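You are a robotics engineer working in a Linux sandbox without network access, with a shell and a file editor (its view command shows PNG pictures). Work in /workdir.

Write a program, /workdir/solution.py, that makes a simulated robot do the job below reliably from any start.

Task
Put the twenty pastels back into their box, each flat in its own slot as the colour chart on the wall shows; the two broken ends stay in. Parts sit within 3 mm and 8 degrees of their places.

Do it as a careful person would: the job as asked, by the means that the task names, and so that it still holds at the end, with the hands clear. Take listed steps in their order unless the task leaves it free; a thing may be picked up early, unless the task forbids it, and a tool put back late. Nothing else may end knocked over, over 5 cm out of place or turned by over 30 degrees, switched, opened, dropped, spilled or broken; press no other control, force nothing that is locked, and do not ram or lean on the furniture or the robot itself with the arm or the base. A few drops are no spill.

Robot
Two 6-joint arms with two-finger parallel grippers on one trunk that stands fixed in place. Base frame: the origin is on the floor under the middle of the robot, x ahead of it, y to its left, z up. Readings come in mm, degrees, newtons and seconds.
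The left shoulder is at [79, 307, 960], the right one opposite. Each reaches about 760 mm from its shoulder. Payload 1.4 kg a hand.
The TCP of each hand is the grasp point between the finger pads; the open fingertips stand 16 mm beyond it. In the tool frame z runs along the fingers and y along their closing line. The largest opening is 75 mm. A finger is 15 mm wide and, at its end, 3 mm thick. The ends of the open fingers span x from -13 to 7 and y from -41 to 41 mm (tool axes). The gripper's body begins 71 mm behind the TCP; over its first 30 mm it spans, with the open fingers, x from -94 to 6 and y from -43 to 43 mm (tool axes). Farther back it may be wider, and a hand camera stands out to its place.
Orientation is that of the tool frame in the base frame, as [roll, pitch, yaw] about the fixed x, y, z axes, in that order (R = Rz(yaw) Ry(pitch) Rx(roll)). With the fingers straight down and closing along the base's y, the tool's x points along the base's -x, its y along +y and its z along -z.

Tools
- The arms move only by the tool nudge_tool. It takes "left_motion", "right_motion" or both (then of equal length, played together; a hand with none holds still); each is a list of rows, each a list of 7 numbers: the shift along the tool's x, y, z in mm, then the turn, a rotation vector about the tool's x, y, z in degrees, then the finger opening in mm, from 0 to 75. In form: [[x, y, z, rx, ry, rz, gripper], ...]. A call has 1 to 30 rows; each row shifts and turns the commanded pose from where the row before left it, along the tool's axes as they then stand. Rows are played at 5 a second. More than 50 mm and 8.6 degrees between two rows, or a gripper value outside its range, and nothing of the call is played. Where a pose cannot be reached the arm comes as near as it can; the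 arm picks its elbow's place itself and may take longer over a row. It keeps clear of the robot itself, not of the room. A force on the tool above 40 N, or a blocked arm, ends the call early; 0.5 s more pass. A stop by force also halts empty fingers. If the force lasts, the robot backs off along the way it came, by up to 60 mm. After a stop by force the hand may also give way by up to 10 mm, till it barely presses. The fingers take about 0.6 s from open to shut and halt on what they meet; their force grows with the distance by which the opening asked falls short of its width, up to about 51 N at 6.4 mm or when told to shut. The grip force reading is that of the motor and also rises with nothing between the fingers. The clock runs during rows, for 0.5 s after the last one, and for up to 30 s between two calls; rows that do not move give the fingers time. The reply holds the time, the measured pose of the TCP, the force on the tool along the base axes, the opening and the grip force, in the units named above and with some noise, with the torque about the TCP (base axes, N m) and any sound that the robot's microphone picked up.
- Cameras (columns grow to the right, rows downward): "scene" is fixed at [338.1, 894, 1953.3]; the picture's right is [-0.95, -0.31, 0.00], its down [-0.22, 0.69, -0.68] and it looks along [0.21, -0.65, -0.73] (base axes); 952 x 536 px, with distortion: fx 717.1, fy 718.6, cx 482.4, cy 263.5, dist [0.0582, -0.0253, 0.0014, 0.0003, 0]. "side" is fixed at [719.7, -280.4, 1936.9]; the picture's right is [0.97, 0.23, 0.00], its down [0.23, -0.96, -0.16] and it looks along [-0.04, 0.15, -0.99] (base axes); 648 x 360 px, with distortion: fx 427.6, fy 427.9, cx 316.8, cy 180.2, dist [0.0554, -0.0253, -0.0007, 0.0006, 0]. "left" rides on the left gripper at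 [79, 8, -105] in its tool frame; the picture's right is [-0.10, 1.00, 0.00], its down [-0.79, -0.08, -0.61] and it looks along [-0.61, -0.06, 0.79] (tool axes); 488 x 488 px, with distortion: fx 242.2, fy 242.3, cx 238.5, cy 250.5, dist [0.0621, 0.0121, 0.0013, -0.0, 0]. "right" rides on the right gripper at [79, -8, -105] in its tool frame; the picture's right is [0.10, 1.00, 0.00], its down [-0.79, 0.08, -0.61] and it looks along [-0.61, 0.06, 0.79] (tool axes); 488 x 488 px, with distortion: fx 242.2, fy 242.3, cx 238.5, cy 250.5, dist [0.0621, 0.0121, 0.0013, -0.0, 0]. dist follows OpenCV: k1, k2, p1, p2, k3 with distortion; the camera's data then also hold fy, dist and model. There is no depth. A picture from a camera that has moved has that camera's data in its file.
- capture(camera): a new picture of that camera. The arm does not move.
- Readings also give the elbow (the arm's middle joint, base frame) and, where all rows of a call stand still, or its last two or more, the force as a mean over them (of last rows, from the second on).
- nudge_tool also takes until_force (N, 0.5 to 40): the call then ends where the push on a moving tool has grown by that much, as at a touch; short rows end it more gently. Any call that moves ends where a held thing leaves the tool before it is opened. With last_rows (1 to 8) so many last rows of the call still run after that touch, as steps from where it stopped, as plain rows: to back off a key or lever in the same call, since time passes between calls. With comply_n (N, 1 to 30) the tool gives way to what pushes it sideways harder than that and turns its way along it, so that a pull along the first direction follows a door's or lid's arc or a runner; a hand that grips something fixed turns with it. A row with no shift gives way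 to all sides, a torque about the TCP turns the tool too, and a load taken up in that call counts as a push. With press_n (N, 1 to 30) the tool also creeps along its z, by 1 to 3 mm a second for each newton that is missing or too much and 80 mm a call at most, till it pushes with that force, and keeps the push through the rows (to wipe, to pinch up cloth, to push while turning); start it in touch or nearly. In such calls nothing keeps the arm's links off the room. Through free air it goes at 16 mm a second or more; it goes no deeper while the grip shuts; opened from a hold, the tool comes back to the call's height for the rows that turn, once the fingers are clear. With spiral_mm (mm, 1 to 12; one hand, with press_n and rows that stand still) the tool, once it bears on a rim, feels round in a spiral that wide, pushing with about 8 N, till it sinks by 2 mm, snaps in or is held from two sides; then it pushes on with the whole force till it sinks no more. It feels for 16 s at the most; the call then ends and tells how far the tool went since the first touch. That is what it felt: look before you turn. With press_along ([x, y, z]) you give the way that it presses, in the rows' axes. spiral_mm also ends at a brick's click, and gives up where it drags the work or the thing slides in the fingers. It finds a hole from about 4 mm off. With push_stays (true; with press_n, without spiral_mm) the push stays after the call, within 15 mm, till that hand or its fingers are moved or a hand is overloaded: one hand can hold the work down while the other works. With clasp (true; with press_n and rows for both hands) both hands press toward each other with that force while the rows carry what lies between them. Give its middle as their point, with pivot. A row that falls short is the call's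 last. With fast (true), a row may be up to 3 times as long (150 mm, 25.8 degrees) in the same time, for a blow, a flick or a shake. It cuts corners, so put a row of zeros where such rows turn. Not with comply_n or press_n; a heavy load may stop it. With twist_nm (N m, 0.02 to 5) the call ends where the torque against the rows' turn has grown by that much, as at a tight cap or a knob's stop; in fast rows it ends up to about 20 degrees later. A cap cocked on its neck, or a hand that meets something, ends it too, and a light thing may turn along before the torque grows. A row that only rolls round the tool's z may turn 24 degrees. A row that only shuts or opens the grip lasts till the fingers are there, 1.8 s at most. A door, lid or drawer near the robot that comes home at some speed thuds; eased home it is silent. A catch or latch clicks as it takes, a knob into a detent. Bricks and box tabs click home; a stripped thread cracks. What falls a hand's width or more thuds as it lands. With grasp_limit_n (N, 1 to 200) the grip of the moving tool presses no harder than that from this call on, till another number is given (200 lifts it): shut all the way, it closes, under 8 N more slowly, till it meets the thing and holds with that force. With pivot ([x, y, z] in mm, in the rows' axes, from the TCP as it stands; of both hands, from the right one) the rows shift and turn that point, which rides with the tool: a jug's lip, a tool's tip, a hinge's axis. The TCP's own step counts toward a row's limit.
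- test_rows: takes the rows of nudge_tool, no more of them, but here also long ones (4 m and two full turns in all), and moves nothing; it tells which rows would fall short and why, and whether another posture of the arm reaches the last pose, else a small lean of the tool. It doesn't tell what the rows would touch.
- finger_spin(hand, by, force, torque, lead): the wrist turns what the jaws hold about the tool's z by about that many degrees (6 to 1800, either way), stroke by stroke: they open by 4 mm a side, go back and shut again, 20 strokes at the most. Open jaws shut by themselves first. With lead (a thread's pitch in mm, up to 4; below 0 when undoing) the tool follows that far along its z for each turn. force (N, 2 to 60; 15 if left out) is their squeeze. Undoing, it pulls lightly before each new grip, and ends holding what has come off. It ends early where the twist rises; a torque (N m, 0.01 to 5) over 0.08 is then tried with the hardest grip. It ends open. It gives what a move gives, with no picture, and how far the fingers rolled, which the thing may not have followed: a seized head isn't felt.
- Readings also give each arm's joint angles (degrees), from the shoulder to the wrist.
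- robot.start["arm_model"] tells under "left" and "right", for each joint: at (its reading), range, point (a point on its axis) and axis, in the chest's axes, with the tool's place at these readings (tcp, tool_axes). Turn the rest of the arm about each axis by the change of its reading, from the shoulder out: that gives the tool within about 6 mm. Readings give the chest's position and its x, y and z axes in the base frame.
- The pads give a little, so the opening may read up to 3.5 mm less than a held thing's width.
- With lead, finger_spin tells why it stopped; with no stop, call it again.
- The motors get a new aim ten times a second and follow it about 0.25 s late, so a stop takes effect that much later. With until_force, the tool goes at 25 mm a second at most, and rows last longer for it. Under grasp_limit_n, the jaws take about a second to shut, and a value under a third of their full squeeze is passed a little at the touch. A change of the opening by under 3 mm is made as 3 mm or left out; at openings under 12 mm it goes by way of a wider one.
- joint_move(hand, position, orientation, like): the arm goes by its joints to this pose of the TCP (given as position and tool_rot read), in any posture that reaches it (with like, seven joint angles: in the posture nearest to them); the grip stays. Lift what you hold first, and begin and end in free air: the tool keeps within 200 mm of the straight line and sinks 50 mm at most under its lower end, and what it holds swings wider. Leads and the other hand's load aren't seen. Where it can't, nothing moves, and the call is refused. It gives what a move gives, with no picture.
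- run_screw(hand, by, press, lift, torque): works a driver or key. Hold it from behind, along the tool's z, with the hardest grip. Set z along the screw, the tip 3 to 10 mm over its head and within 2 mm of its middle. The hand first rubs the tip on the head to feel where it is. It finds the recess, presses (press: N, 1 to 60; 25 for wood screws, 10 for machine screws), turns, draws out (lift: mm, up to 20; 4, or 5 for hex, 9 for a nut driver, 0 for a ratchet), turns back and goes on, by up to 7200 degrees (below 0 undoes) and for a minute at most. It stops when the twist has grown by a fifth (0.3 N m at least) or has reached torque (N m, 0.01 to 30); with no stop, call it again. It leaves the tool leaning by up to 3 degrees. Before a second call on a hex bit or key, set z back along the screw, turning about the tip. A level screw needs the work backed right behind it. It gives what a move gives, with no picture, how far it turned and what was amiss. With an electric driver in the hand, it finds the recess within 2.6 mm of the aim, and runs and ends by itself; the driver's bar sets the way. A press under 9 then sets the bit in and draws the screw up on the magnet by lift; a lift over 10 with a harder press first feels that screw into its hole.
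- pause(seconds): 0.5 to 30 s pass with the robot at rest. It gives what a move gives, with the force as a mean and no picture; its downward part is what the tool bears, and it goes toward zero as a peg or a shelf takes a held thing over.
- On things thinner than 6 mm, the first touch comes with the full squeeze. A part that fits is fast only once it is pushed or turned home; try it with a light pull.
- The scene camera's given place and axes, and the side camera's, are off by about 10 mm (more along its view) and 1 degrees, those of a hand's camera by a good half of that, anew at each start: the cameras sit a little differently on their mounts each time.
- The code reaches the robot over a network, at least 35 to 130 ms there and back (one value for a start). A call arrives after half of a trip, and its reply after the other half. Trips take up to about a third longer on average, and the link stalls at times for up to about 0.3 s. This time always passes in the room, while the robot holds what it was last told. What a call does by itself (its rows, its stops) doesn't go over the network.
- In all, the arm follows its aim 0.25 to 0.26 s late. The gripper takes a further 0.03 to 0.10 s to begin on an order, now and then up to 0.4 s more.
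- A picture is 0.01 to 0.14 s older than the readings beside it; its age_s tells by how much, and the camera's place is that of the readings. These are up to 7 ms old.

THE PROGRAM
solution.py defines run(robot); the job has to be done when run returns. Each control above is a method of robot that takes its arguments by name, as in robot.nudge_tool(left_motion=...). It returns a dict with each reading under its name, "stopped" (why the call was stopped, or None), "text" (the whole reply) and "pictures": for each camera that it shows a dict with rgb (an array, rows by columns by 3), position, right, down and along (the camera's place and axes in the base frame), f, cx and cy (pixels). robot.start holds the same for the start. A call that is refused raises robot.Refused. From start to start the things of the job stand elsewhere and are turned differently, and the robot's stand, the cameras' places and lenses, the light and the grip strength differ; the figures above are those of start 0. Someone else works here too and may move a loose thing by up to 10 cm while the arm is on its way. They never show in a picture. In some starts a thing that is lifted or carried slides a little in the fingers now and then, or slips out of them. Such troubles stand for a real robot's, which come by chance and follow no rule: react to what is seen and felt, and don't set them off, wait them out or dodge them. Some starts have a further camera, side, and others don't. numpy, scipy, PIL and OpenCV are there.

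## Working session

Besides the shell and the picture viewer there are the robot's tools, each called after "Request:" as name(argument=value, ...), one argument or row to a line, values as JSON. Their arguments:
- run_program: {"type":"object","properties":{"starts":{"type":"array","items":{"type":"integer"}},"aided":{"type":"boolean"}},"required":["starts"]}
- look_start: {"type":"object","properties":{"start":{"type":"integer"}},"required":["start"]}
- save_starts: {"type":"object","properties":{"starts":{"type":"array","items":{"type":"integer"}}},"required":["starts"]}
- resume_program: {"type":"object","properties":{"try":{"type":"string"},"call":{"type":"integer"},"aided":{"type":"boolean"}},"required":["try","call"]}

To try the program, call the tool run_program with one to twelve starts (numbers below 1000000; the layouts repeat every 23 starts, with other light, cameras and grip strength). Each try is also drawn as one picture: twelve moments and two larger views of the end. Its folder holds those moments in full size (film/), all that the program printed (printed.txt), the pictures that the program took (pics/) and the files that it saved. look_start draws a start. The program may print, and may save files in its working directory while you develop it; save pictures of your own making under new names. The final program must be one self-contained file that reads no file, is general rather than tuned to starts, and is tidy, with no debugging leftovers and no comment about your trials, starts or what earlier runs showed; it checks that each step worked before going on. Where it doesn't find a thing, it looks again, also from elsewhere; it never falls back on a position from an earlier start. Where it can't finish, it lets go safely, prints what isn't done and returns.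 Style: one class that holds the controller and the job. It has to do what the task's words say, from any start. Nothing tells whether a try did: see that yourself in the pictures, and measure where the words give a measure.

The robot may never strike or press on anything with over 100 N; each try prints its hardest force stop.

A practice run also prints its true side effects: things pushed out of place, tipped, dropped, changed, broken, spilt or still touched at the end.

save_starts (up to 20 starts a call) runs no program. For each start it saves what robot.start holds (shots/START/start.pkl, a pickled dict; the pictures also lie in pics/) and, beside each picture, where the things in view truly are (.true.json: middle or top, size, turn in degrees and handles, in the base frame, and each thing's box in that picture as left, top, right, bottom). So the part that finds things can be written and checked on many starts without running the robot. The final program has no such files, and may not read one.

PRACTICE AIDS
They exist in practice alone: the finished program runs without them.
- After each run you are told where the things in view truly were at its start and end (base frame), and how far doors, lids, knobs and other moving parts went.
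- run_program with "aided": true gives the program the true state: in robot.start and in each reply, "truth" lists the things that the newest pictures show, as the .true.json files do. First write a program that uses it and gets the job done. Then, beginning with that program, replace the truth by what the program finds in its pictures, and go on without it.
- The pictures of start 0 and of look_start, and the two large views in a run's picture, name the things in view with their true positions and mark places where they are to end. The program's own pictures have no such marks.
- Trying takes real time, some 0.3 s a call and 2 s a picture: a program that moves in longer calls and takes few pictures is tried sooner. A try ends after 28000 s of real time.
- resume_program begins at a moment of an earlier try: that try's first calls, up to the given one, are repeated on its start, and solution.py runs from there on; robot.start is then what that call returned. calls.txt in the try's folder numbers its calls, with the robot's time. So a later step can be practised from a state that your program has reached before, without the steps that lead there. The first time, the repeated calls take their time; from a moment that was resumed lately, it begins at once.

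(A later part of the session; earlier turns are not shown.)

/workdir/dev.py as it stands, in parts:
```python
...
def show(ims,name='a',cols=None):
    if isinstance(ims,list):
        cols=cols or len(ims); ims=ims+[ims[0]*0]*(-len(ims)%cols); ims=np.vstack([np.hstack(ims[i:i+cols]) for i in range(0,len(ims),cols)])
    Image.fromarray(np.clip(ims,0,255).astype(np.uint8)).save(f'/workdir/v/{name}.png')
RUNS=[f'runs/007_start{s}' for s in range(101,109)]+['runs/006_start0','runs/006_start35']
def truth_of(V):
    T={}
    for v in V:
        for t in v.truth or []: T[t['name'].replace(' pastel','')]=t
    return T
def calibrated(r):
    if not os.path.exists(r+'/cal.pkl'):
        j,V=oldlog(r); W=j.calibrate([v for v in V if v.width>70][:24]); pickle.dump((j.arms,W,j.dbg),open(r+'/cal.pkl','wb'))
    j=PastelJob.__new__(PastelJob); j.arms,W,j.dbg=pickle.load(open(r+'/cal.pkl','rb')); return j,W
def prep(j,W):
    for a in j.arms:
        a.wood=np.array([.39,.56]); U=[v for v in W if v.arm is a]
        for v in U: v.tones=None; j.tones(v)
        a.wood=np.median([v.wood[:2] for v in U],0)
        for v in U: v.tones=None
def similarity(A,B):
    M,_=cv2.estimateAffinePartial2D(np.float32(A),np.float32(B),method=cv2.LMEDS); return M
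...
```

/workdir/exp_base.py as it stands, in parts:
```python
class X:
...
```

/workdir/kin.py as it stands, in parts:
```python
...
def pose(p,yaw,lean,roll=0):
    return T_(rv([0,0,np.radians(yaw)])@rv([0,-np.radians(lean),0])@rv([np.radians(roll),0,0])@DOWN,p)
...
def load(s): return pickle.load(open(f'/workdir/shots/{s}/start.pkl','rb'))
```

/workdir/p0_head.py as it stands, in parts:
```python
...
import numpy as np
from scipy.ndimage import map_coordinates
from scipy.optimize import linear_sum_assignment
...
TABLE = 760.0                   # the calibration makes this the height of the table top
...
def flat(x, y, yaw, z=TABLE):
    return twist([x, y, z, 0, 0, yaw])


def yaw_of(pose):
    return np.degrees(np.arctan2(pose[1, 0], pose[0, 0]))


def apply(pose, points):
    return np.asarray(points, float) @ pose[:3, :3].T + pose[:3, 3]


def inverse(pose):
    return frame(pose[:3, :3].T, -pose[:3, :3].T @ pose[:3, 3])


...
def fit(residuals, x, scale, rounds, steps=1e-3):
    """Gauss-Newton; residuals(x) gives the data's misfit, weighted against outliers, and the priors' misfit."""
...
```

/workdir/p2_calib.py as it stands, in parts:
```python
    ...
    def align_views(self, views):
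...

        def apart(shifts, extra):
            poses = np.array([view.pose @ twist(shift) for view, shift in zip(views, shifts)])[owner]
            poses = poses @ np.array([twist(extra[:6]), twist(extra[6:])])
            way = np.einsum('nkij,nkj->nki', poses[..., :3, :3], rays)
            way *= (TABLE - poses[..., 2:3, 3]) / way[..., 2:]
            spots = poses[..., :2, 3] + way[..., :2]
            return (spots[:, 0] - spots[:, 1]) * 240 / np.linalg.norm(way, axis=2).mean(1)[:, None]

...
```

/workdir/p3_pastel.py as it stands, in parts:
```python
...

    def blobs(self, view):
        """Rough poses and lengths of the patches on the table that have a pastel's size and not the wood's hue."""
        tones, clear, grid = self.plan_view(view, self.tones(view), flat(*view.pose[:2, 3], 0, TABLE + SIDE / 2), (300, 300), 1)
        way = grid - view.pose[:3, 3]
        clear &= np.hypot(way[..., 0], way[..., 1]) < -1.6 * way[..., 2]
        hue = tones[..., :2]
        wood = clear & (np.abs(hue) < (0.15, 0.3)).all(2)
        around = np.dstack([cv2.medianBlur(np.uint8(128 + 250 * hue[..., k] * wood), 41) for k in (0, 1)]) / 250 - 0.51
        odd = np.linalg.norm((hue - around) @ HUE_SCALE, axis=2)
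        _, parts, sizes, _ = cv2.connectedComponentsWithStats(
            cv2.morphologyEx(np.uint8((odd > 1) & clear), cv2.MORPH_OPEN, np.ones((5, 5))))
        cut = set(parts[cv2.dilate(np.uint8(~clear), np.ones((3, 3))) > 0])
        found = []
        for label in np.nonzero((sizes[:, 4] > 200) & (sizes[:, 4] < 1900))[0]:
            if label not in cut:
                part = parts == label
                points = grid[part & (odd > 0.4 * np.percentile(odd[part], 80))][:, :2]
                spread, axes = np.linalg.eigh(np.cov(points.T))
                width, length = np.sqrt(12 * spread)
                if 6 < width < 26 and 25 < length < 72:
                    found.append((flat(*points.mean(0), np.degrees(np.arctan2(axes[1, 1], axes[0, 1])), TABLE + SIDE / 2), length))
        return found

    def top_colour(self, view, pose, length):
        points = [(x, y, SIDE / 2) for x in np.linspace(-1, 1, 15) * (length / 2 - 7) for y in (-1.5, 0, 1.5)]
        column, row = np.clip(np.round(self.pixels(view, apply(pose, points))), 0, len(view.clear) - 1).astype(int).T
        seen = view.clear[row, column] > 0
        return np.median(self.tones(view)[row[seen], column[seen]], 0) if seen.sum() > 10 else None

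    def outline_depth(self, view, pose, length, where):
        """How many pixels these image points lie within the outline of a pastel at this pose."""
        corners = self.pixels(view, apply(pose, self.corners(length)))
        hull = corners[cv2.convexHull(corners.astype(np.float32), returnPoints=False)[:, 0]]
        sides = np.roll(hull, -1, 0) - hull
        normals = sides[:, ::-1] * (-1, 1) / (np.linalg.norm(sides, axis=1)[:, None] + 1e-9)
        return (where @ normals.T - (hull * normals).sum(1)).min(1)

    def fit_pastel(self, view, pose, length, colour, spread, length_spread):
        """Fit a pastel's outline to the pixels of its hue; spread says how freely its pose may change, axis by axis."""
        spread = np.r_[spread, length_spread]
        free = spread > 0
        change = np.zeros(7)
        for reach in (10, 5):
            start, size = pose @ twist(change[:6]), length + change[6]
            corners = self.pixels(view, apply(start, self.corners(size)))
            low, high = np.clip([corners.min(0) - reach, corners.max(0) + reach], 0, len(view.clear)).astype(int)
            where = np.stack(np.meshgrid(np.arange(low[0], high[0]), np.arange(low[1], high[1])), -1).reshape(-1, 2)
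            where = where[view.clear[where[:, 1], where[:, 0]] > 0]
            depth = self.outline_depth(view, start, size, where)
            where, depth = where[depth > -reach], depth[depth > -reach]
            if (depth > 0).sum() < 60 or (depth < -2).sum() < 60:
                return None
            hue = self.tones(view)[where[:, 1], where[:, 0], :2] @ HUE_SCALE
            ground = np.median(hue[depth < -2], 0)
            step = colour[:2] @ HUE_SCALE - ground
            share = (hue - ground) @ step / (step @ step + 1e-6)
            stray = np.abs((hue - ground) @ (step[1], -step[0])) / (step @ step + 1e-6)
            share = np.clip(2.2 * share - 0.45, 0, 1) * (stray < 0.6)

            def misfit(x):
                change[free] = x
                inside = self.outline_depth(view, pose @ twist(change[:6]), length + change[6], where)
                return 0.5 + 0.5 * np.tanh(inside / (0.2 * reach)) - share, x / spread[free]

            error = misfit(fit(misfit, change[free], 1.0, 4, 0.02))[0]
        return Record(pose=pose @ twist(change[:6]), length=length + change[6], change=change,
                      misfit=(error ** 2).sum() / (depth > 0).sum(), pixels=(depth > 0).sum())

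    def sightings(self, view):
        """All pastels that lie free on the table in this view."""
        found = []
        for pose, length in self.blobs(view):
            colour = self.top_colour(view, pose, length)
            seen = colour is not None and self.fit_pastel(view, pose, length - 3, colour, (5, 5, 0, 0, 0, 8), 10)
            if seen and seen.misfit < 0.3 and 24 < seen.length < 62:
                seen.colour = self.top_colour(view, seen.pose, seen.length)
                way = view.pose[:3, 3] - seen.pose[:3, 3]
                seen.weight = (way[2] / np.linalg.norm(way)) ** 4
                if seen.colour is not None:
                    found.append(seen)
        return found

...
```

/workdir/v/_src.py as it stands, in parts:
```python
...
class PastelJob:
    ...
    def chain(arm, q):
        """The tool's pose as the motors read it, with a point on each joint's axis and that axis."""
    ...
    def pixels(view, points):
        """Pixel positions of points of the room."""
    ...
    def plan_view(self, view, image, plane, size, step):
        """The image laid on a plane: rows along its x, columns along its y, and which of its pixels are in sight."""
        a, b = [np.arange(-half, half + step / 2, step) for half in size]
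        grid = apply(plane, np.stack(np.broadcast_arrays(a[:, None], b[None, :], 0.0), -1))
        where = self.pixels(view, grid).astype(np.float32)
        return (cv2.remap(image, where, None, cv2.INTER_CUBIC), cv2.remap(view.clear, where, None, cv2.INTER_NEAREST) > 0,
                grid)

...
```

```bash
cd /workdir && cat > consts.py <<'EOF'
GAMMA = 2.2

# The hand. Its frame here is that of the TCP moved to the ends of the fingers.
TIP = 16.0
TIP_SPAN = 78.0                 # between the middles of the open fingertips
TIP_CORNER = (6.3, 0, -2.7)     # the place between the fingertips' corners that the hand's camera sees
FINGER = np.array([[(7, 0, 0), (-6, 0, 0), (7, 3, 0), (-6, 3, 0), (9, 0, -30), (8, 7, -30), (-27, 0, -30), (-27, 7, -30)],
                   [(9, 0, -30), (8, 7, -30), (-27, 0, -30), (-27, 7, -30), (11, 0, -85), (6, 27, -66), (6, 27, -85),
                    (-55, 0, -66)]], float)

# The arm's errors: its foot's pose, joint offsets, sag, backlash and the camera's pose on the hand.
ERROR_SPREAD = np.r_[8, 8, 6, 1, 1, 1.5, 2, 2, 3, 3, 3, 0.5, 0.5, 0.4, [0.06] * 6, [0.4] * 3, [0.6] * 3]
ERROR_MEAN = np.r_[0, 0, 0, 0, -0.5, 0, [0] * 5, 0.5, 0, 0.5, 0.2, 0.06, 0, 0.05, 0.07, 0.07, [0] * 6]
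VIEW_SPREAD = np.array([1.2, 1.2, 0.3, 0.25, 0.25, 0.6])

# The box: x runs to its far end, y to its left.
BOX = np.array([104.2, 65.2])   # half of its length and of its width
RIM, WALL, FOAM, FLOOR, SLOT_WIDTH = 22.5, 1.6, 16.0, 7.0, 11.0

SIDE = 10.0
HUE_SCALE = np.diag([1 / 0.11, 1 / 0.2])
# The chart, column by column from the back: name, tones against the wood, length, and the slot's x, y and length.
CHART = [
    ('yellow', (-0.39, 0.32, 0.32), 54, 90, 29.4, 56),
    ('light green', (-1.48, -0.20, 0.05), 53, 70, 29.4, 56),
    ('teal', (-2.70, -0.60, -0.33), 52, 50, 29.4, 56),
    ('dark green', (-1.65, -0.61, -0.53), 55, 30, 29.4, 56),
    ('sky blue', (-2.29, -1.03, -0.25), 54, 10, 29.4, 56),
    ('royal blue', (-1.46, -1.43, -0.38), 53, -10, 29.4, 56),
    ('navy blue', (-0.84, -1.04, -0.52), 54, -30, 29.4, 56),
    ('umber', (-0.37, -0.54, -0.41), 53, -50, 29.4, 56),
    ('dark grey', (-0.52, -0.69, -0.59), 53, -70, 29.4, 56),
    ('black', (-0.51, -0.69, -0.74), 46, -90, 29.4, 56),
    ('white', (-0.49, -0.60, 0.70), 35, 90, -34.5, 53),
    ('ochre', (-0.28, -0.14, 0.40), 35, 70, -34.5, 53),
    ('peach', (-0.29, -0.41, 0.60), 54, 50, -34.5, 53),
    ('light orange', (-0.06, 0.65, 0.13), 53, 30, -34.5, 53),
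    ('dark orange', (0.24, 0.13, 0.09), 52, 10, -34.5, 53),
    ('red', (0.74, -0.53, -0.02), 53, -10, -34.5, 53),
    ('magenta', (0.49, -1.32, 0.19), 51, -30, -34.5, 53),
    ('violet', (-0.21, -1.45, -0.01), 51, -50, -34.5, 53),
    ('sienna', (0.12, -0.29, -0.11), 51, -70, -34.5, 53),
    ('dark brown', (-0.08, -0.50, -0.34), 51, -90, -34.5, 53),
]
EOF
cat > p4_box.py <<'EOF'
    # ------------------------------------------------------------------ seeing the box and the table

    def table_map(self, views, height):
        """Tones of all views laid on one level plane, as a weighted mean, with each cell's place."""
        total, weights = 0, 1e-6
        for view in views:
            tones, clear, grid = self.plan_view(view, self.tones(view), flat(560, 0, 0, height), (400, 660), 4)
            way = view.pose[:3, 3] - grid
            weight = clear * (way[..., 2] / np.linalg.norm(way, axis=2)) ** 6
            total, weights = total + np.clip(tones, -2, 2) * weight[..., None], weights + weight
        return total / weights[..., None], weights > 1e-3, grid

    def spot_box(self, views):
        """The rough pose of the box: the darkest oblong of its size that hasn't the wood's hue."""
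        tones, seen, grid = self.table_map(views, TABLE + FOAM)
        dark = np.float32(seen * np.where((tones[..., 2] < -0.7) & (tones[..., 1] < -0.3) & (tones[..., 1] > -1.4), 1, -1))
        wood = np.float32(seen & (np.abs(tones[..., :2]) < (0.2, 0.3)).all(2))
        cells = np.stack(np.meshgrid(*[np.arange(-160, 161, 4)] * 2, indexing='ij'), -1)
        best = (-np.inf,)
        for yaw in range(-40, 41, 2):
            out = (np.abs(cells @ flat(0, 0, yaw)[:2, :2]) - BOX).max(2)
            score = (cv2.filter2D(dark, -1, np.float32(out < 0), borderType=cv2.BORDER_CONSTANT)
                     + cv2.filter2D(wood, -1, np.float32((out > 0) & (out < 24)), borderType=cv2.BORDER_CONSTANT))
            best = max(best, (score.max(), yaw, score.argmax()))
        return flat(*grid.reshape(-1, 3)[best[2], :2], best[1])

    def box_edges(self, eye):
        """Points of the box's outline and of the empty slots' edges that show from this place, each with its way out."""
        points, normals = [], []

        def oblong(middle, half, height, counts):
            for axis in (0, 1):
                for normal in (np.eye(2)[axis], -np.eye(2)[axis]):
                    for part in np.linspace(-1, 1, 2 * counts[axis] + 1)[1::2]:
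                        points.append(np.r_[middle + half * (normal + part * np.eye(2)[1 - axis]), height])
                        normals.append(np.r_[normal, 0])

        oblong(0, BOX, RIM, (14, 22))
        outline = len(points)
        for pastel in self.pastels:
            if not pastel.home:
                oblong(pastel.slot, np.array([SLOT_WIDTH, pastel.slot_length]) / 2, FOAM, (4, 1))
        points, normals = np.array(points), np.array(normals)
        outer = np.arange(len(points)) < outline
        facing = ((points - eye) * normals).sum(1)
        points[outer & (facing < 0), 2] = 0
        over_rim = points + (eye - points) * (RIM - FOAM) / (eye[2] - FOAM)
        shows = outer | ((facing > 0.15 * eye[2]) & (np.abs(over_rim[:, :2]) < BOX - 4).all(1))
        return points[shows], normals[shows], outer[shows]

    def edge_profiles(self, view, box, offsets):
        """For each edge point in sight, how steeply the picture brightens outward at these offsets from it."""
        eye = apply(inverse(box), view.pose[:3, 3])
        points, normals, outer = self.box_edges(eye)
        along = np.cross((0, 0, 1), normals)
        where = self.pixels(view, apply(box, points[:, None, None] + offsets[:, None, None] * normals[:, None, None]
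                                        + np.linspace(-3, 3, 5)[:, None] * along[:, None, None]))[..., ::-1].T
        clear = map_coordinates(view.clear, where, order=0).min(0).T > 0
        light = (view.rgb / np.float32(255)) ** GAMMA
        levels = np.where(outer[:, None], *[map_coordinates(image, where, order=1).mean(0).T
                                            for image in (light[..., 0], light.sum(2))])
        slope = gaussian_filter1d(levels, 2.0, order=1)
        contrast = slope / (gaussian_filter1d(levels, 4.0) + 0.003) * clear
        way = points - eye
        weight = np.minimum(1, 170 * eye[2] / (way ** 2).sum(1)) * clear[:, len(offsets) // 2]
        lever = np.c_[normals[:, :2], np.radians(np.cross(points, normals)[:, 2])]
        keep = weight > 0.25
        return [part[keep] for part in (slope, contrast, weight, lever, outer, points, normals)]

    def fit_box(self, views, box, reach=12):
        """The box's pose from its edges, looked for this far around the given one; None where they don't fit."""
        step = 0.25
        offsets = np.arange(-reach - 10, reach + 10.1, step)
        _, contrast, weight, lever, outer = map(np.concatenate, list(zip(*[self.edge_profiles(v, box, offsets) for v in views]))[:5])
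        if outer.sum() < 10:
            return None
        shifts = np.arange(-reach, reach + 0.1, 1.0)
        tries = np.stack(np.meshgrid(shifts, shifts, shifts[::2] / 3), -1).reshape(-1, 3)
        gain = maximum_filter1d(np.clip(contrast, 0, np.where(outer, 0.3, 0.1)[:, None]), 5) * weight[:, None]
        index = np.clip(np.round((tries @ lever.T - offsets[0]) / step), 0, len(offsets) - 1).astype(int)
        box = box @ flat(*tries[gain[np.arange(len(gain)), index].sum(1).argmax()], 0)
        for half in (2.5, 1.5, 1.5):
            offsets = np.arange(-half - 2, half + 2.1, step)
            slope, contrast, weight, lever, outer, points, normals = map(np.concatenate, zip(*[self.edge_profiles(v, box, offsets) for v in views]))
            peak = 8 + slope[:, 8:-8].argmax(1)
            good = (peak > 8) & (peak < len(offsets) - 9) & (contrast[np.arange(len(peak)), peak] > np.where(outer, 0.1, 0.03))
            if good.sum() < 15:
                return None
            change = fit(lambda x: ((lever @ x - offsets[peak])[good] * weight[good], x / 5), np.zeros(3), 0.3, 4)
            box = box @ flat(*change, 0)
        agree = good & (np.abs(lever @ change - offsets[peak]) < 1)
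        self.dbg = Record(points=points, normals=normals, outer=outer, good=good, off=offsets[peak] - lever @ change, weight=weight, agree=agree)
        return box if agree[outer].mean() > 0.4 and np.abs(lever[agree & outer, :2]).sum(0).min() >= 3 else None

EOF
sed -i 's/from scipy.ndimage import map_coordinates/from scipy.ndimage import gaussian_filter1d, map_coordinates, maximum_filter1d/' p0_head.py
cat >> dev.py <<'EOF'
def mkp(j): j.pastels=[Record(name=n,colour=np.array(c),length=L,slot=np.array([x,y],float),slot_length=sl,home=False) for n,c,L,x,y,sl in CHART]
EOF
cat > t34.py <<'EOF'
from dev import *
out=[];E=[]
for r in RUNS:
    j,W=calibrated(r); prep(j,W); mkp(j); t=time.time()
    b0=j.spot_box(W); t1=time.time(); b=j.fit_box(W,b0); d=j.dbg
    print(r,b0[:2,3],round(yaw_of(b0)),None if b is None else (b[:2,3],round(yaw_of(b),2)),len(d.good),d.agree[d.outer].mean().round(2),d.agree[~d.outer].mean().round(2),round(t1-t,1),round(time.time()-t1,1))
    tones,seen,grid=j.table_map(W,TABLE+FOAM); im=np.ascontiguousarray((np.clip(110*np.exp(tones[...,2:]+np.dstack([.45+tones[...,0]*2/3+tones[...,1]/3,.06-tones[...,0]/3+tones[...,1]/3,-.5-tones[...,0]/3-tones[...,1]*2/3])),0,255)*seen[...,None]).astype(np.uint8))
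    c=apply(b0,np.c_[BOX*[(1,1),(1,-1),(-1,-1),(-1,1)],np.zeros(4)]); cv2.polylines(im,[np.int32(np.c_[(c[:,1]+660)/4,(c[:,0]-160)/4])],True,(255,255,0)); out.append(im[::-1,::-1])
show(out,cols=4)
EOF
python3 t34.py
```

```text
runs/007_start101 [720.00 -56.00] 4 (array([732.40, -58.14]), np.float64(1.84)) 453 0.54 0.49 0.9 1.8
runs/007_start102 [632.00  52.00] 0 None 1017 0.32 0.47 0.9 2.1
runs/007_start103 [684.00 -48.00] 0 (array([684.29, -51.28]), np.float64(2.7)) 757 0.56 0.49 0.8 1.9
runs/007_start104 [724.00 -148.00] 0 (array([728.75, -151.23]), np.float64(3.24)) 266 0.76 0.43 0.9 1.8
runs/007_start105 [680.00  -8.00] 0 (array([682.64, -10.16]), np.float64(1.77)) 743 0.44 0.42 0.9 2.0
runs/007_start106 [728.00   4.00] 0 (array([730.15,   1.48]), np.float64(2.33)) 445 0.47 0.6 0.9 1.9
runs/007_start107 [676.00  52.00] 0 (array([678.57,  55.28]), np.float64(2.49)) 667 0.61 0.55 0.9 2.1
runs/007_start108 [632.00 -96.00] 0 (array([631.93, -100.68]), np.float64(2.52)) 960 0.43 0.4 0.9 2.1
runs/006_start0 [712.00 -48.00] 6 None 188 0.15 0.49 0.9 1.9
runs/006_start35 [712.00 -152.00] 2 None 197 0.3 0.54 0.8 1.8
```

View /workdir/v/a.png

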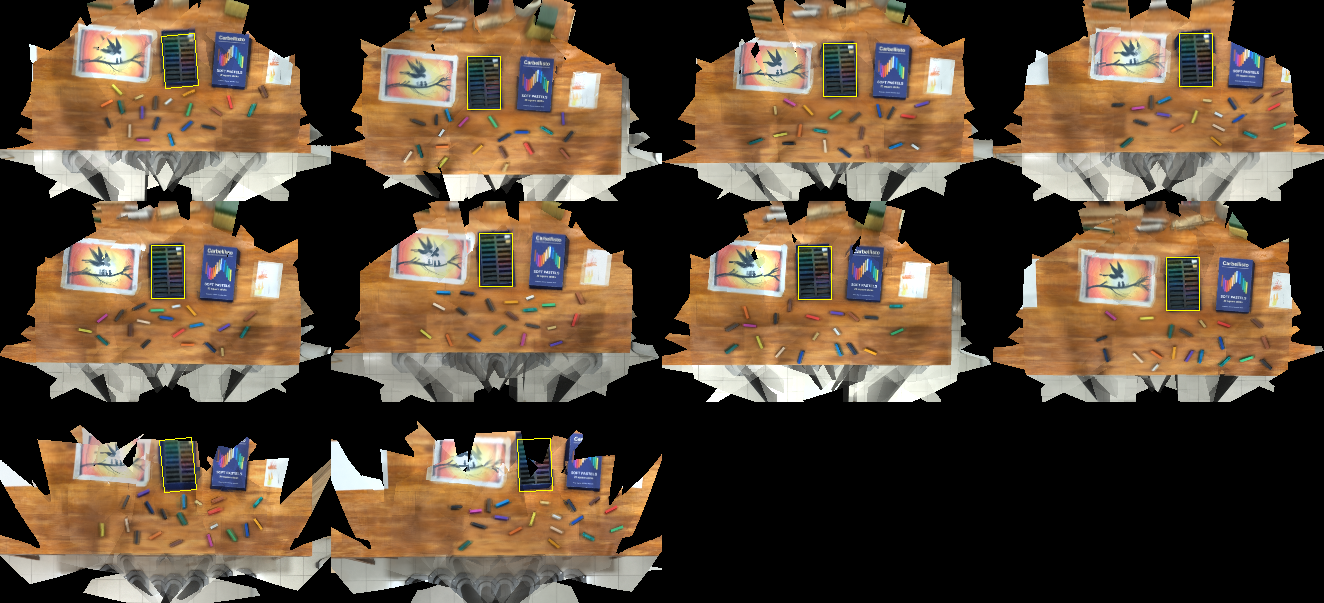

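```bash
cd /workdir && cat > t35.py <<'EOF'
from dev import *
for r in RUNS[:8]:
    j,W=calibrated(r); prep(j,W); mkp(j)
    b=j.fit_box(W,j.spot_box(W)); d=j.dbg; s=r[-3:]
    for nm,n in (('near',(-1,0)),('far',(1,0)),('L',(0,1)),('R',(0,-1))):
        for z in (0,RIM):
            m=d.outer&(d.normals[:,:2]==n).all(1)&(d.points[:,2]==z)&d.good
            if m.sum()>5: s+=f' {nm}{z:.0f}:{np.median(d.off[m]):.1f}±{np.std(d.off[m]):.1f}({m.sum()})'
    s+=' | '
    for col in (1,-1):
      for nm,n in (('n',(-1,0)),('f',(1,0)),('L',(0,1)),('R',(0,-1))):
        m=~d.outer&(d.normals[:,:2]==n).all(1)&d.good&(d.points[:,1]*col>0)
        if m.sum()>3: s+=f' {col}{nm}:{np.median(d.off[m]):.1f}±{np.std(d.off[m]):.1f}({m.sum()})'
    print(s)
    if r[-3:]==sys.argv[1]:
        out=[]
        b=b if b is not None else j.spot_box(W)
        for v in sorted(W,key=lambda v:-j.edge_profiles(v,b,np.arange(-1,1,.25))[2].sum())[:6]:
            im,cl,g=j.plan_view(v,(255*(v.rgb/255)**.6).astype(np.uint8),b@flat(0,0,0,FOAM),(125,80),.25); im=im.copy()
            for p in j.pastels:
                a=(p.slot+np.array([SLOT_WIDTH,p.slot_length])/2*np.array([[-1],[1]])+(125,80))*4; cv2.rectangle(im,tuple(np.int32(a[0,::-1])),tuple(np.int32(a[1,::-1])),(255,255,0))
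            out.append(im[::-1,::-1])
        show(out[:3])
EOF
python3 t35.py 108
```

```text
101 near0:-0.4±0.4(89) L0:0.4±0.3(22) L22:-0.6±0.5(29) |  1f:-0.1±0.7(79) 1L:0.1±0.5(10) -1f:-0.9±0.3(50) -1L:0.7±0.6(4)
102 near0:-1.0±0.2(134) R0:0.5±0.2(59) R22:-0.7±0.4(87) |  1f:-0.5±0.7(137) 1R:0.7±0.9(13) -1f:-0.5±0.3(113) -1L:0.2±0.6(6) -1R:0.2±0.5(35)
103 near0:-0.5±0.5(112) L0:0.3±0.5(45) L22:-0.4±0.5(49) |  1f:-0.3±0.8(143) 1L:0.1±0.6(16) 1R:-0.5±0.5(8) -1f:-0.5±0.4(108) -1L:0.5±0.7(14)
104 near0:-0.2±0.3(59) L0:0.7±0.3(19) L22:-0.0±0.3(35) |  1f:-0.0±0.7(47) 1L:0.1±0.5(16) -1f:-1.3±0.1(11)
105 near0:-0.6±0.5(107) L0:0.6±0.4(27) L22:-0.4±0.5(50) |  1f:-0.4±0.8(121) 1L:0.1±0.8(17) 1R:-0.7±0.4(4) -1f:-0.5±0.3(77) -1R:0.7±0.2(6)
106 near0:-0.3±0.7(80) R0:0.2±0.5(32) R22:-0.6±0.6(9) |  1f:0.0±0.8(90) 1R:0.6±0.3(6) -1f:-0.4±0.4(65) -1R:-0.4±0.5(8)
107 near0:-0.5±0.4(135) L0:-0.7±0.4(25) R0:-0.0±0.5(37) R22:-0.8±0.6(32) |  1f:-0.2±0.8(105) 1R:-0.1±0.6(10) -1f:-0.7±0.3(95) -1L:-1.2±0.8(9) -1R:-0.3±0.5(17)
108 near0:-0.7±0.5(110) L0:0.4±0.5(75) L22:-0.6±0.5(52) |  1f:-0.4±0.8(155) 1L:-0.1±0.8(20) 1R:-0.3±0.5(7) -1f:-0.5±0.4(86) -1L:0.8±0.7(16)
```

View /workdir/v/a.png

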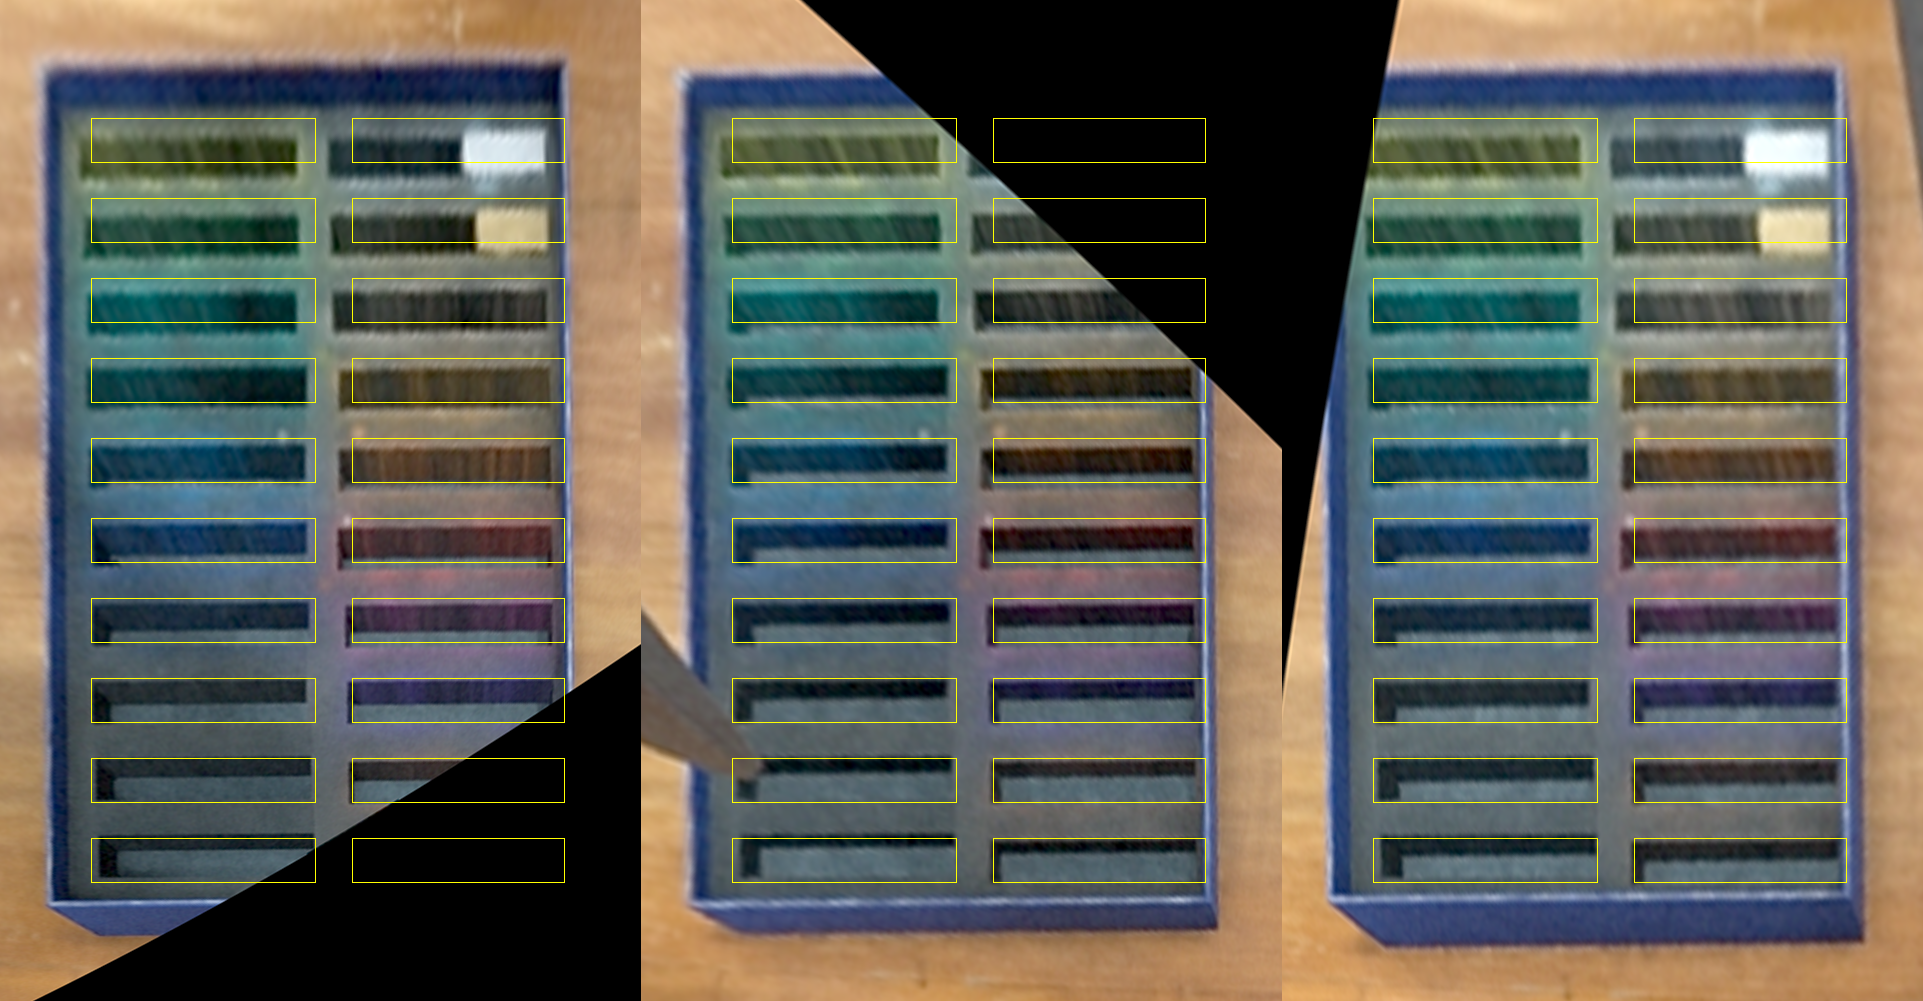

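```bash
cd /workdir && cat > t36.py <<'EOF'
from dev import *
j,W=calibrated(RUNS[0])
for a in j.arms:
    print(a.hand,a.at,a.limits.tolist())
    for q in ([0,0,90,90,90,0],):
        e,P,A=j.chain(a,np.array(q,float)); print(np.c_[P,A*100]); print(e)
    print(a.errors)
print([ (v.q.round().tolist()) for v in W[:12]])
import json
G=[]
for s in range(23):
    T={}
    for f in glob.glob(f'shots/{s}/**/*.true.json',recursive=True):
        for t in json.load(open(f)):
            if 'pastel' in t['name']: T[t['name']]=t
    P=[]
    for t in T.values():
        d=np.array([np.cos(np.radians(t['yaw'] if 'yaw' in t else t['turn'])),np.sin(np.radians(t['yaw'] if 'yaw' in t else t['turn']))]); P.append(np.array(t['centre'][:2])+np.linspace(-1,1,21)[:,None]*d*t['size'][0]/2)
    P=np.array(P); D=np.linalg.norm(P[:,None,:,None]-P[None,:,None],axis=-1).min((2,3))+np.eye(len(P))*999; C=np.linalg.norm(P[:,None,10:11]-P[None],axis=-1).min(2)+np.eye(len(P))*999
    G.append((len(P),round(D.min()),round(C.min())))
print(G,t)
EOF
python3 t36.py; pip list 2>/dev/null | head -30
```

```text
left [-33.39   5.50 101.00  74.09  90.56 -32.90] [[-148.0, 173.0], [-88.0, 118.0], [2.0, 175.0], [-88.0, 88.0], [2.0, 178.0], [-118.0, 118.0]]
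[[ 60.16 299.79 919.00   0.00   0.00 -100.00]
 [ 80.16 299.78 959.90   0.01 100.00   0.00]
 [ 80.12 299.77 1223.91   0.01 100.00   0.00]
 [325.18 299.74 1283.88   0.01 100.00   0.00]
 [364.64 299.74 1209.89 100.00  -0.01  -0.01]
 [325.14 299.80 1174.57   0.02   0.00 100.00]]
[[ -1.00   0.00  -0.00 281.16]
 [  0.00   1.00  -0.00 299.77]
 [  0.00  -0.00  -1.00 1043.55]
 [  0.00   0.00   0.00   1.00]]
[ -1.01   3.60  -1.54   0.19  -1.48  -0.44   0.87   0.30  -1.78  -0.92   0.31   0.54  -0.35   0.71   0.21   0.05  -0.00   0.08   0.05   0.07  -0.04   0.40   0.04  -0.14  -0.31  -0.70]
right [ 26.55   8.04  97.30  74.54  89.23  26.36] [[-148.0, 173.0], [-88.0, 118.0], [2.0, 175.0], [-88.0, 88.0], [2.0, 178.0], [-118.0, 118.0]]
[[ 60.04 -300.21 919.00   0.00   0.00 100.00]
 [ 80.08 -300.17 959.90   0.02 100.00   0.00]
 [ 80.05 -300.16 1223.89   0.02 100.00   0.00]
 [325.10 -300.23 1283.85   0.02 100.00  -0.00]
 [364.52 -300.23 1209.87 -100.00   0.02   0.01]
 [325.09 -300.26 1174.55  -0.01  -0.00 -100.00]]
[[ -1.00   0.00  -0.00 281.03]
 [  0.00   1.00  -0.00 -300.29]
 [  0.00  -0.00  -1.00 1043.56]
 [  0.00   0.00   0.00   1.00]]
[  4.65   4.70  -0.19   0.03  -1.45  -0.28   0.56   1.16   0.12   1.31  -0.21   0.58   0.10   0.84   0.17   0.07   0.02   0.07   0.11   0.08  -0.04  -0.10   0.03   0.22  -0.68   0.17]
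[[-5.0, 28.0, 90.0, 63.0, 99.0, -89.0], [-10.0, 52.0, 46.0, 81.0, 91.0, -94.0], [41.0, 52.0, 49.0, 78.0, 99.0, -92.0], [42.0, 31.0, 88.0, 63.0, 99.0, -90.0], [28.0, 51.0, 49.0, 80.0, 90.0, -47.0], [22.0, 51.0, 55.0, 44.0, 91.0, -0.0], [23.0, 43.0, 69.0, 69.0, 81.0, 90.0], [22.0, 43.0, 83.0, 43.0, 84.0, 64.0], [-10.0, 31.0, 87.0, 63.0, 81.0, 89.0], [1.0, 44.0, 63.0, 80.0, 83.0, 43.0], [-15.0, 45.0, 62.0, 80.0, 83.0, 43.0], [15.0, 54.0, 62.0, 65.0, 89.0, -8.0]]Traceback (most recent call last):
  File "/workdir/t36.py", line 15, in <module>
    if 'pastel' in t['name']: T[t['name']]=t
                   ~^^^^^^^^
TypeError: string indices must be integers, not 'str'
```

```bash
cd /workdir && ls shots/0 shots/0/* | head -20; python3 -c "
import json,glob
f=glob.glob('shots/0/**/*side.true.json',recursive=True)[0]; d=json.load(open(f)); print(type(d), str(d)[:700])
"; grep -l "layout\|edge" t*.py | head; cat t2.py | head -30
```

```text
shots/0/start.pkl

shots/0:
pics
start.pkl

shots/0/pics:
000_left.json
000_left.png
000_left.true.json
000_right.json
000_right.png
000_right.true.json
000_scene.json
000_scene.png
000_scene.true.json
000_side.json
000_side.png
000_side.true.json
<class 'dict'> {'time_s': 0.0, 'things': [{'name': 'black pastel', 'centre': [522.0, 9.0, 765.0], 'size': [46.0, 10.0, 10.0], 'yaw': 21.0, 'tilt': 0, 'foot_top_z': [760.0, 770.0], 'box': [268, 122, 284, 128]}, {'name': 'dark grey pastel', 'centre': [420.0, 116.0, 765.0], 'size': [53.0, 10.0, 10.0], 'yaw': 177.0, 'tilt': 0, 'foot_top_z': [760.0, 770.0], 'box': [241, 76, 260, 86]}, {'name': 'umber pastel', 'centre': [564.0, 161.0, 765.0], 'size': [53.0, 10.0, 10.0], 'yaw': 155.0, 'tilt': 0, 'foot_top_z': [760.0, 770.0], 'box': [295, 70, 312, 85]}, {'name': 'navy blue pastel', 'centre': [545.0, 62.0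, 765.0], 'size': [54.0, 10.0, 10.0], 'yaw': -149.0, 'tilt': 0, 'foot_top_z': [760.0, 770.0], 'box': [279, 104, 
t35.py
t7.py
from kin import *
from PIL import Image
np.set_printoptions(suppress=True,linewidth=200,precision=2)
L=pickle.load(open('runs/003_start17/log.pkl','rb'))
st=L[0][2]; h='left'; A=Arm(st,h)
qp=None
for n,k,r in L:
    if n=='nudge_tool' and 'left_motion' in k:
        q=np.radians(r[h+'_joint angles'])[J]
        M=T_(Rot.from_euler('xyz',r[h+'_tool_rot'],degrees=True).as_matrix(),r[h+'_position'])
        qm,_=A.ik(M,q); qc,e=A.ik(k['C'][h],q)
        print(np.degrees(qm),'ik-read',np.degrees(qm-q),'lag',np.degrees(qm-qc), 'move',None if qp is None else np.sign(np.round(np.degrees(qc-qp),1)).astype(int))
        qp=qc
    if n=='capture' and 'left' in r['pictures']:
        c=r['pictures']['left']; X=np.linalg.inv(M)@camT(c)
print(X, r.keys())
P=[r['pictures']['left']['rgb'] for n,k,r in L if n=='capture' and 'left' in r['pictures']]
g=lambda a:(255*(a/255.)**0.55).astype(np.uint8)
a=Image.fromarray(g(P[8])).crop((190,80,488,280)).resize((1490,1000),Image.BICUBIC)
b=Image.fromarray(g(P[4])).crop((100,0,420,230)).resize((1280,920),Image.BICUBIC)
M=Image.new('RGB',(1490,1920)); M.paste(a,(0,0)); M.paste(b,(0,1000)); M.save('v/a.png')
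```

```bash
cd /workdir && cp p3_pastel.py v/p3_old.py && python3 - <<'EOF'
s=open('p3_pastel.py').read()
a=s.index("    def blobs(self, view):"); b=s.index("    def top_colour")
s=s[:a]+'''    def blobs(self, view, pastels, plane, half):
        """For each of these pastels, the rough poses of the patches of its hue and size on a square of that plane."""
        tones, clear, grid = self.plan_view(view, self.tones(view), plane, (half, half), 1)
        way = grid - view.pose[:3, 3]
        clear &= np.hypot(way[..., 0], way[..., 1]) < -1.7 * way[..., 2]
        for pastel in pastels:
            apart = np.linalg.norm((tones[..., :2] - pastel.colour[:2]) @ HUE_SCALE, axis=2)
            alike = (clear & (apart < 0.45 * np.linalg.norm(pastel.colour[:2] @ HUE_SCALE))
                     & (np.abs(tones[..., 2] - pastel.colour[2] + 0.25) < 0.85))
            _, parts, sizes, _ = cv2.connectedComponentsWithStats(
                cv2.morphologyEx(np.uint8(alike), cv2.MORPH_OPEN, np.ones((4, 4))))
            for label in np.nonzero((sizes[:, 4] > 5 * pastel.length) & (sizes[:, 4] < 32 * pastel.length))[0]:
                part = parts == label
                points = grid[part][:, :2]
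                spread, axes = np.linalg.eigh(np.cov(points.T))
                width, length = np.sqrt(12 * spread)
                if width < 28 and -14 < length - pastel.length < 20 and self.unlike(pastel, np.median(tones[part], 0)) < 6:
                    yield pastel, flat(*points.mean(0), np.degrees(np.arctan2(axes[1, 1], axes[0, 1])), plane[2, 3])

    @staticmethod
    def unlike(pastel, colour, length=None):
        """How far a colour and a length are from this pastel's, counted in their usual scatter."""
        apart = (colour - pastel.colour) / ((0.03, 0.04, 0.25) + (0.08, 0.08, 0) * np.abs(pastel.colour))
        return np.linalg.norm(np.r_[apart, 0 if length is None else (length - pastel.length) / 2.5])

'''+s[b:]
a=s.index("    def sightings(self, view):")
s=s[:a]+'''    def sightings(self, view, pastels):
        """Where things like these pastels lie on the table in this view."""
        found = []
        for pastel, pose in self.blobs(view, pastels, flat(*view.pose[:2, 3], 0, TABLE + SIDE / 2), 300):
            colour = self.top_colour(view, pose, pastel.length)
            if colour is None or any(apart(seen.pose, pose) < 8 for seen in found):
                continue
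            seen = self.fit_pastel(view, pose, pastel.length, colour, (5, 5, 0, 0, 0, 8), 10)
            if seen and seen.misfit < 0.2:
                seen.colour = self.top_colour(view, seen.pose, seen.length)
                way = view.pose[:3, 3] - seen.pose[:3, 3]
                seen.weight = (way[2] / np.linalg.norm(way)) ** 4 * seen.shown ** 2
                if seen.colour is not None and seen.shown > 0.8:
                    found.append(seen)
        return found

    def identify(self, views, pastels):
        """Find these pastels in the views and note their poses; one that isn't seen keeps the pose it has."""
        groups = []
        for seen in sorted((s for view in views for s in self.sightings(view, pastels)), key=lambda s: -s.weight):
            group = next((g for g in groups if apart(g[0].pose, seen.pose) < 11), None)
            if group:
                group.append(seen)
            else:
                groups.append([seen])
        costs = np.full((len(pastels), len(groups) + len(pastels)), 5.0)
        for k, group in enumerate(groups):
            colour, length = np.median([s.colour for s in group[:5]], 0), np.median([s.length for s in group[:5]])
            unlike = np.array([self.unlike(pastel, colour, length) for pastel in self.pastels])
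            costs[:, k] = [unlike[self.pastels.index(p)] + 1 / len(group) for p in pastels] + 2 * (
                np.array([unlike[self.pastels.index(p)] for p in pastels]) - unlike.min())
        self.dbg = []
        for i, k in zip(*linear_sum_assignment(costs)):
            if k < len(groups):
                pastels[i].pose = groups[k][0].pose
                self.dbg.append((pastels[i].name, costs[i, k], groups[k]))

'''
s=s.replace('''            where = where[view.clear[where[:, 1], where[:, 0]] > 0]
            depth = self.outline_depth(view, start, size, where)
''','''            where = where[view.clear[where[:, 1], where[:, 0]] > 0]
            depth = self.outline_depth(view, start, size, where)
''').replace("pixels=(depth > 0).sum())","shown=(depth > 0).sum() / cv2.contourArea(cv2.convexHull(np.float32(corners))))")
open('p3_pastel.py','w').write(s)
s=open('p0_head.py').read()
s=s.replace('''def inverse(pose):''','''def apart(a, b):
    return np.hypot(*(a[:2, 3] - b[:2, 3]))


def inverse(pose):''')
open('p0_head.py','w').write(s)
s=open('p3_pastel.py').read()
s=s.replace("apart = np.linalg.norm((tones","off = np.linalg.norm((tones").replace("(apart < 0.45","(off < 0.45").replace("apart = (colour - pastel","off = (colour - pastel").replace("np.r_[apart, 0 if","np.r_[off, 0 if")
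open('p3_pastel.py','w').write(s)
s=open('p2_calib.py').read().replace("def apart(shifts","def mismatch(shifts").replace("apart(shifts","mismatch(shifts"); open('p2_calib.py','w').write(s)
s=open('consts.py').read()
import re
for n,L in dict(yellow=54,black=41,teal=50,sienna=49,white=34,ochre=34,peach=53,red=52,magenta=51,violet=51).items(): s=re.sub(r"(\('%s', \([^)]*\), )\d+"%n,r"\g<1>%d"%L,s)
for n,L in {'light green':52,'dark green':53,'sky blue':52,'royal blue':51,'navy blue':51,'umber':51,'dark grey':51,'light orange':52,'dark orange':52,'dark brown':49}.items(): s=re.sub(r"(\('%s', \([^)]*\), )\d+"%n,r"\g<1>%d"%L,s)
s=re.sub(r", (-?\d+0), (29.4|-34.5), (\d+)\)",lambda m:", %.1f, %.1f, %.1f)"%(int(m[1])*.9775,float(m[2])*.9775,int(m[3])*.9775),s).replace("[104.2, 65.2]","[101.9, 63.7]")
open('consts.py','w').write(s)
EOF
sed -i 's/slot_length=sl,home=False)/slot_length=sl,home=False,pose=None)/' dev.py
cat > t28.py <<'EOF'
from dev import *
for r in RUNS:
    j,W=calibrated(r); prep(j,W); mkp(j); t=time.time(); j.identify(W,j.pastels); T=truth_of(W); P=[p for p in j.pastels if p.pose is not None]
    s=f'{r} {time.time()-t:.0f}s {len(P)} missing {[p.name for p in j.pastels if p.pose is None]} '+' '.join(f'{len(g)}' for n,c,g in j.dbg)
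    if T:
        Q=[p for p in P if p.name in T]; X=np.array([p.pose[:2,3] for p in Q]); Y=np.array([T[p.name]['centre'][:2] for p in Q])
        M=similarity(X,Y); e=np.linalg.norm(X@M[:,:2].T+M[:,2]-Y,axis=1)
        s+=f' | scale {np.hypot(*M[0,:2]):.4f} err {e.mean():.2f} {e.max():.2f} {Q[e.argmax()].name}'
    print(s); print('    ',[(n,round(c,1),len(g),round(g[0].length)) for n,c,g in j.dbg if c>2 or len(g)<3])
EOF
sed -i 's/self.pastels.index(p)/self.pastels.index(p)/' p3_pastel.py; python3 t28.py 2>&1 | sed 's/np.float64//g'
```

```text
runs/007_start101 10s 20 missing [] 3 11 4 7 5 9 9 13 7 6 12 8 8 2 4 5 7 9 5 2 | scale 0.9992 err 0.47 0.86 yellow
     [('light orange', (2.7), 2, 50), ('dark brown', (1.6), 2, 48)]
runs/007_start102 12s 20 missing [] 2 11 8 3 6 10 5 6 4 6 4 2 5 4 2 6 7 7 4 5 | scale 0.9998 err 0.61 1.91 black
     [('yellow', (1.9), 2, 51), ('ochre', (2.1), 2, 23), ('peach', (3.2), 5, 52), ('dark orange', (0.6), 2, 51), ('dark brown', (2.3), 5, 49)]
runs/007_start103 11s 20 missing [] 7 10 8 4 4 7 6 8 7 5 4 7 7 7 4 6 6 4 4 6 | scale 0.9958 err 0.43 0.88 black
     []
runs/007_start104 11s 20 missing [] 7 3 5 7 9 5 5 10 11 5 8 7 10 7 7 3 10 12 2 4 | scale 0.9975 err 0.52 1.36 black
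     [('sienna', (1.4), 2, 51)]
runs/007_start105 12s 20 missing [] 4 13 4 4 7 12 5 7 9 6 10 5 10 5 5 10 6 8 4 5 | scale 0.9976 err 0.55 1.35 sienna
     []
runs/007_start106 12s 20 missing [] 5 4 7 11 4 7 4 7 12 8 6 7 7 5 5 6 7 4 2 10 | scale 0.9986 err 0.56 2.10 sienna
     [('sky blue', (3.1), 4, 53), ('light orange', (2.7), 5, 53), ('sienna', (1.8), 2, 47)]
runs/007_start107 12s 20 missing [] 5 5 5 4 4 4 7 5 9 6 10 5 4 7 4 10 6 12 7 5 | scale 0.9952 err 0.55 1.49 black
     []
runs/007_start108 12s 20 missing [] 10 5 4 9 4 5 5 9 2 7 4 7 7 4 4 6 8 4 4 4 | scale 0.9997 err 0.72 1.90 teal
     [('dark grey', (1.7), 2, 52)]
runs/006_start0 11s 20 missing [] 5 7 2 7 3 5 4 5 7 11 8 3 6 2 3 7 5 2 1 8
     [('teal', (1.2), 2, 51), ('sky blue', (3.1), 3, 51), ('light orange', (1.3), 2, 53), ('violet', (1.6), 2, 52), ('sienna', (1.4), 1, 50)]
runs/006_start35 10s 19 missing ['sienna'] 5 2 3 6 7 3 3 6 8 6 8 7 9 4 4 3 3 8 1
     [('light green', (0.7), 2, 53), ('sky blue', (2.8), 7, 54), ('black', (2.4), 6, 42), ('light orange', (2.3), 4, 53), ('dark brown', (1.7), 1, 50)]
```

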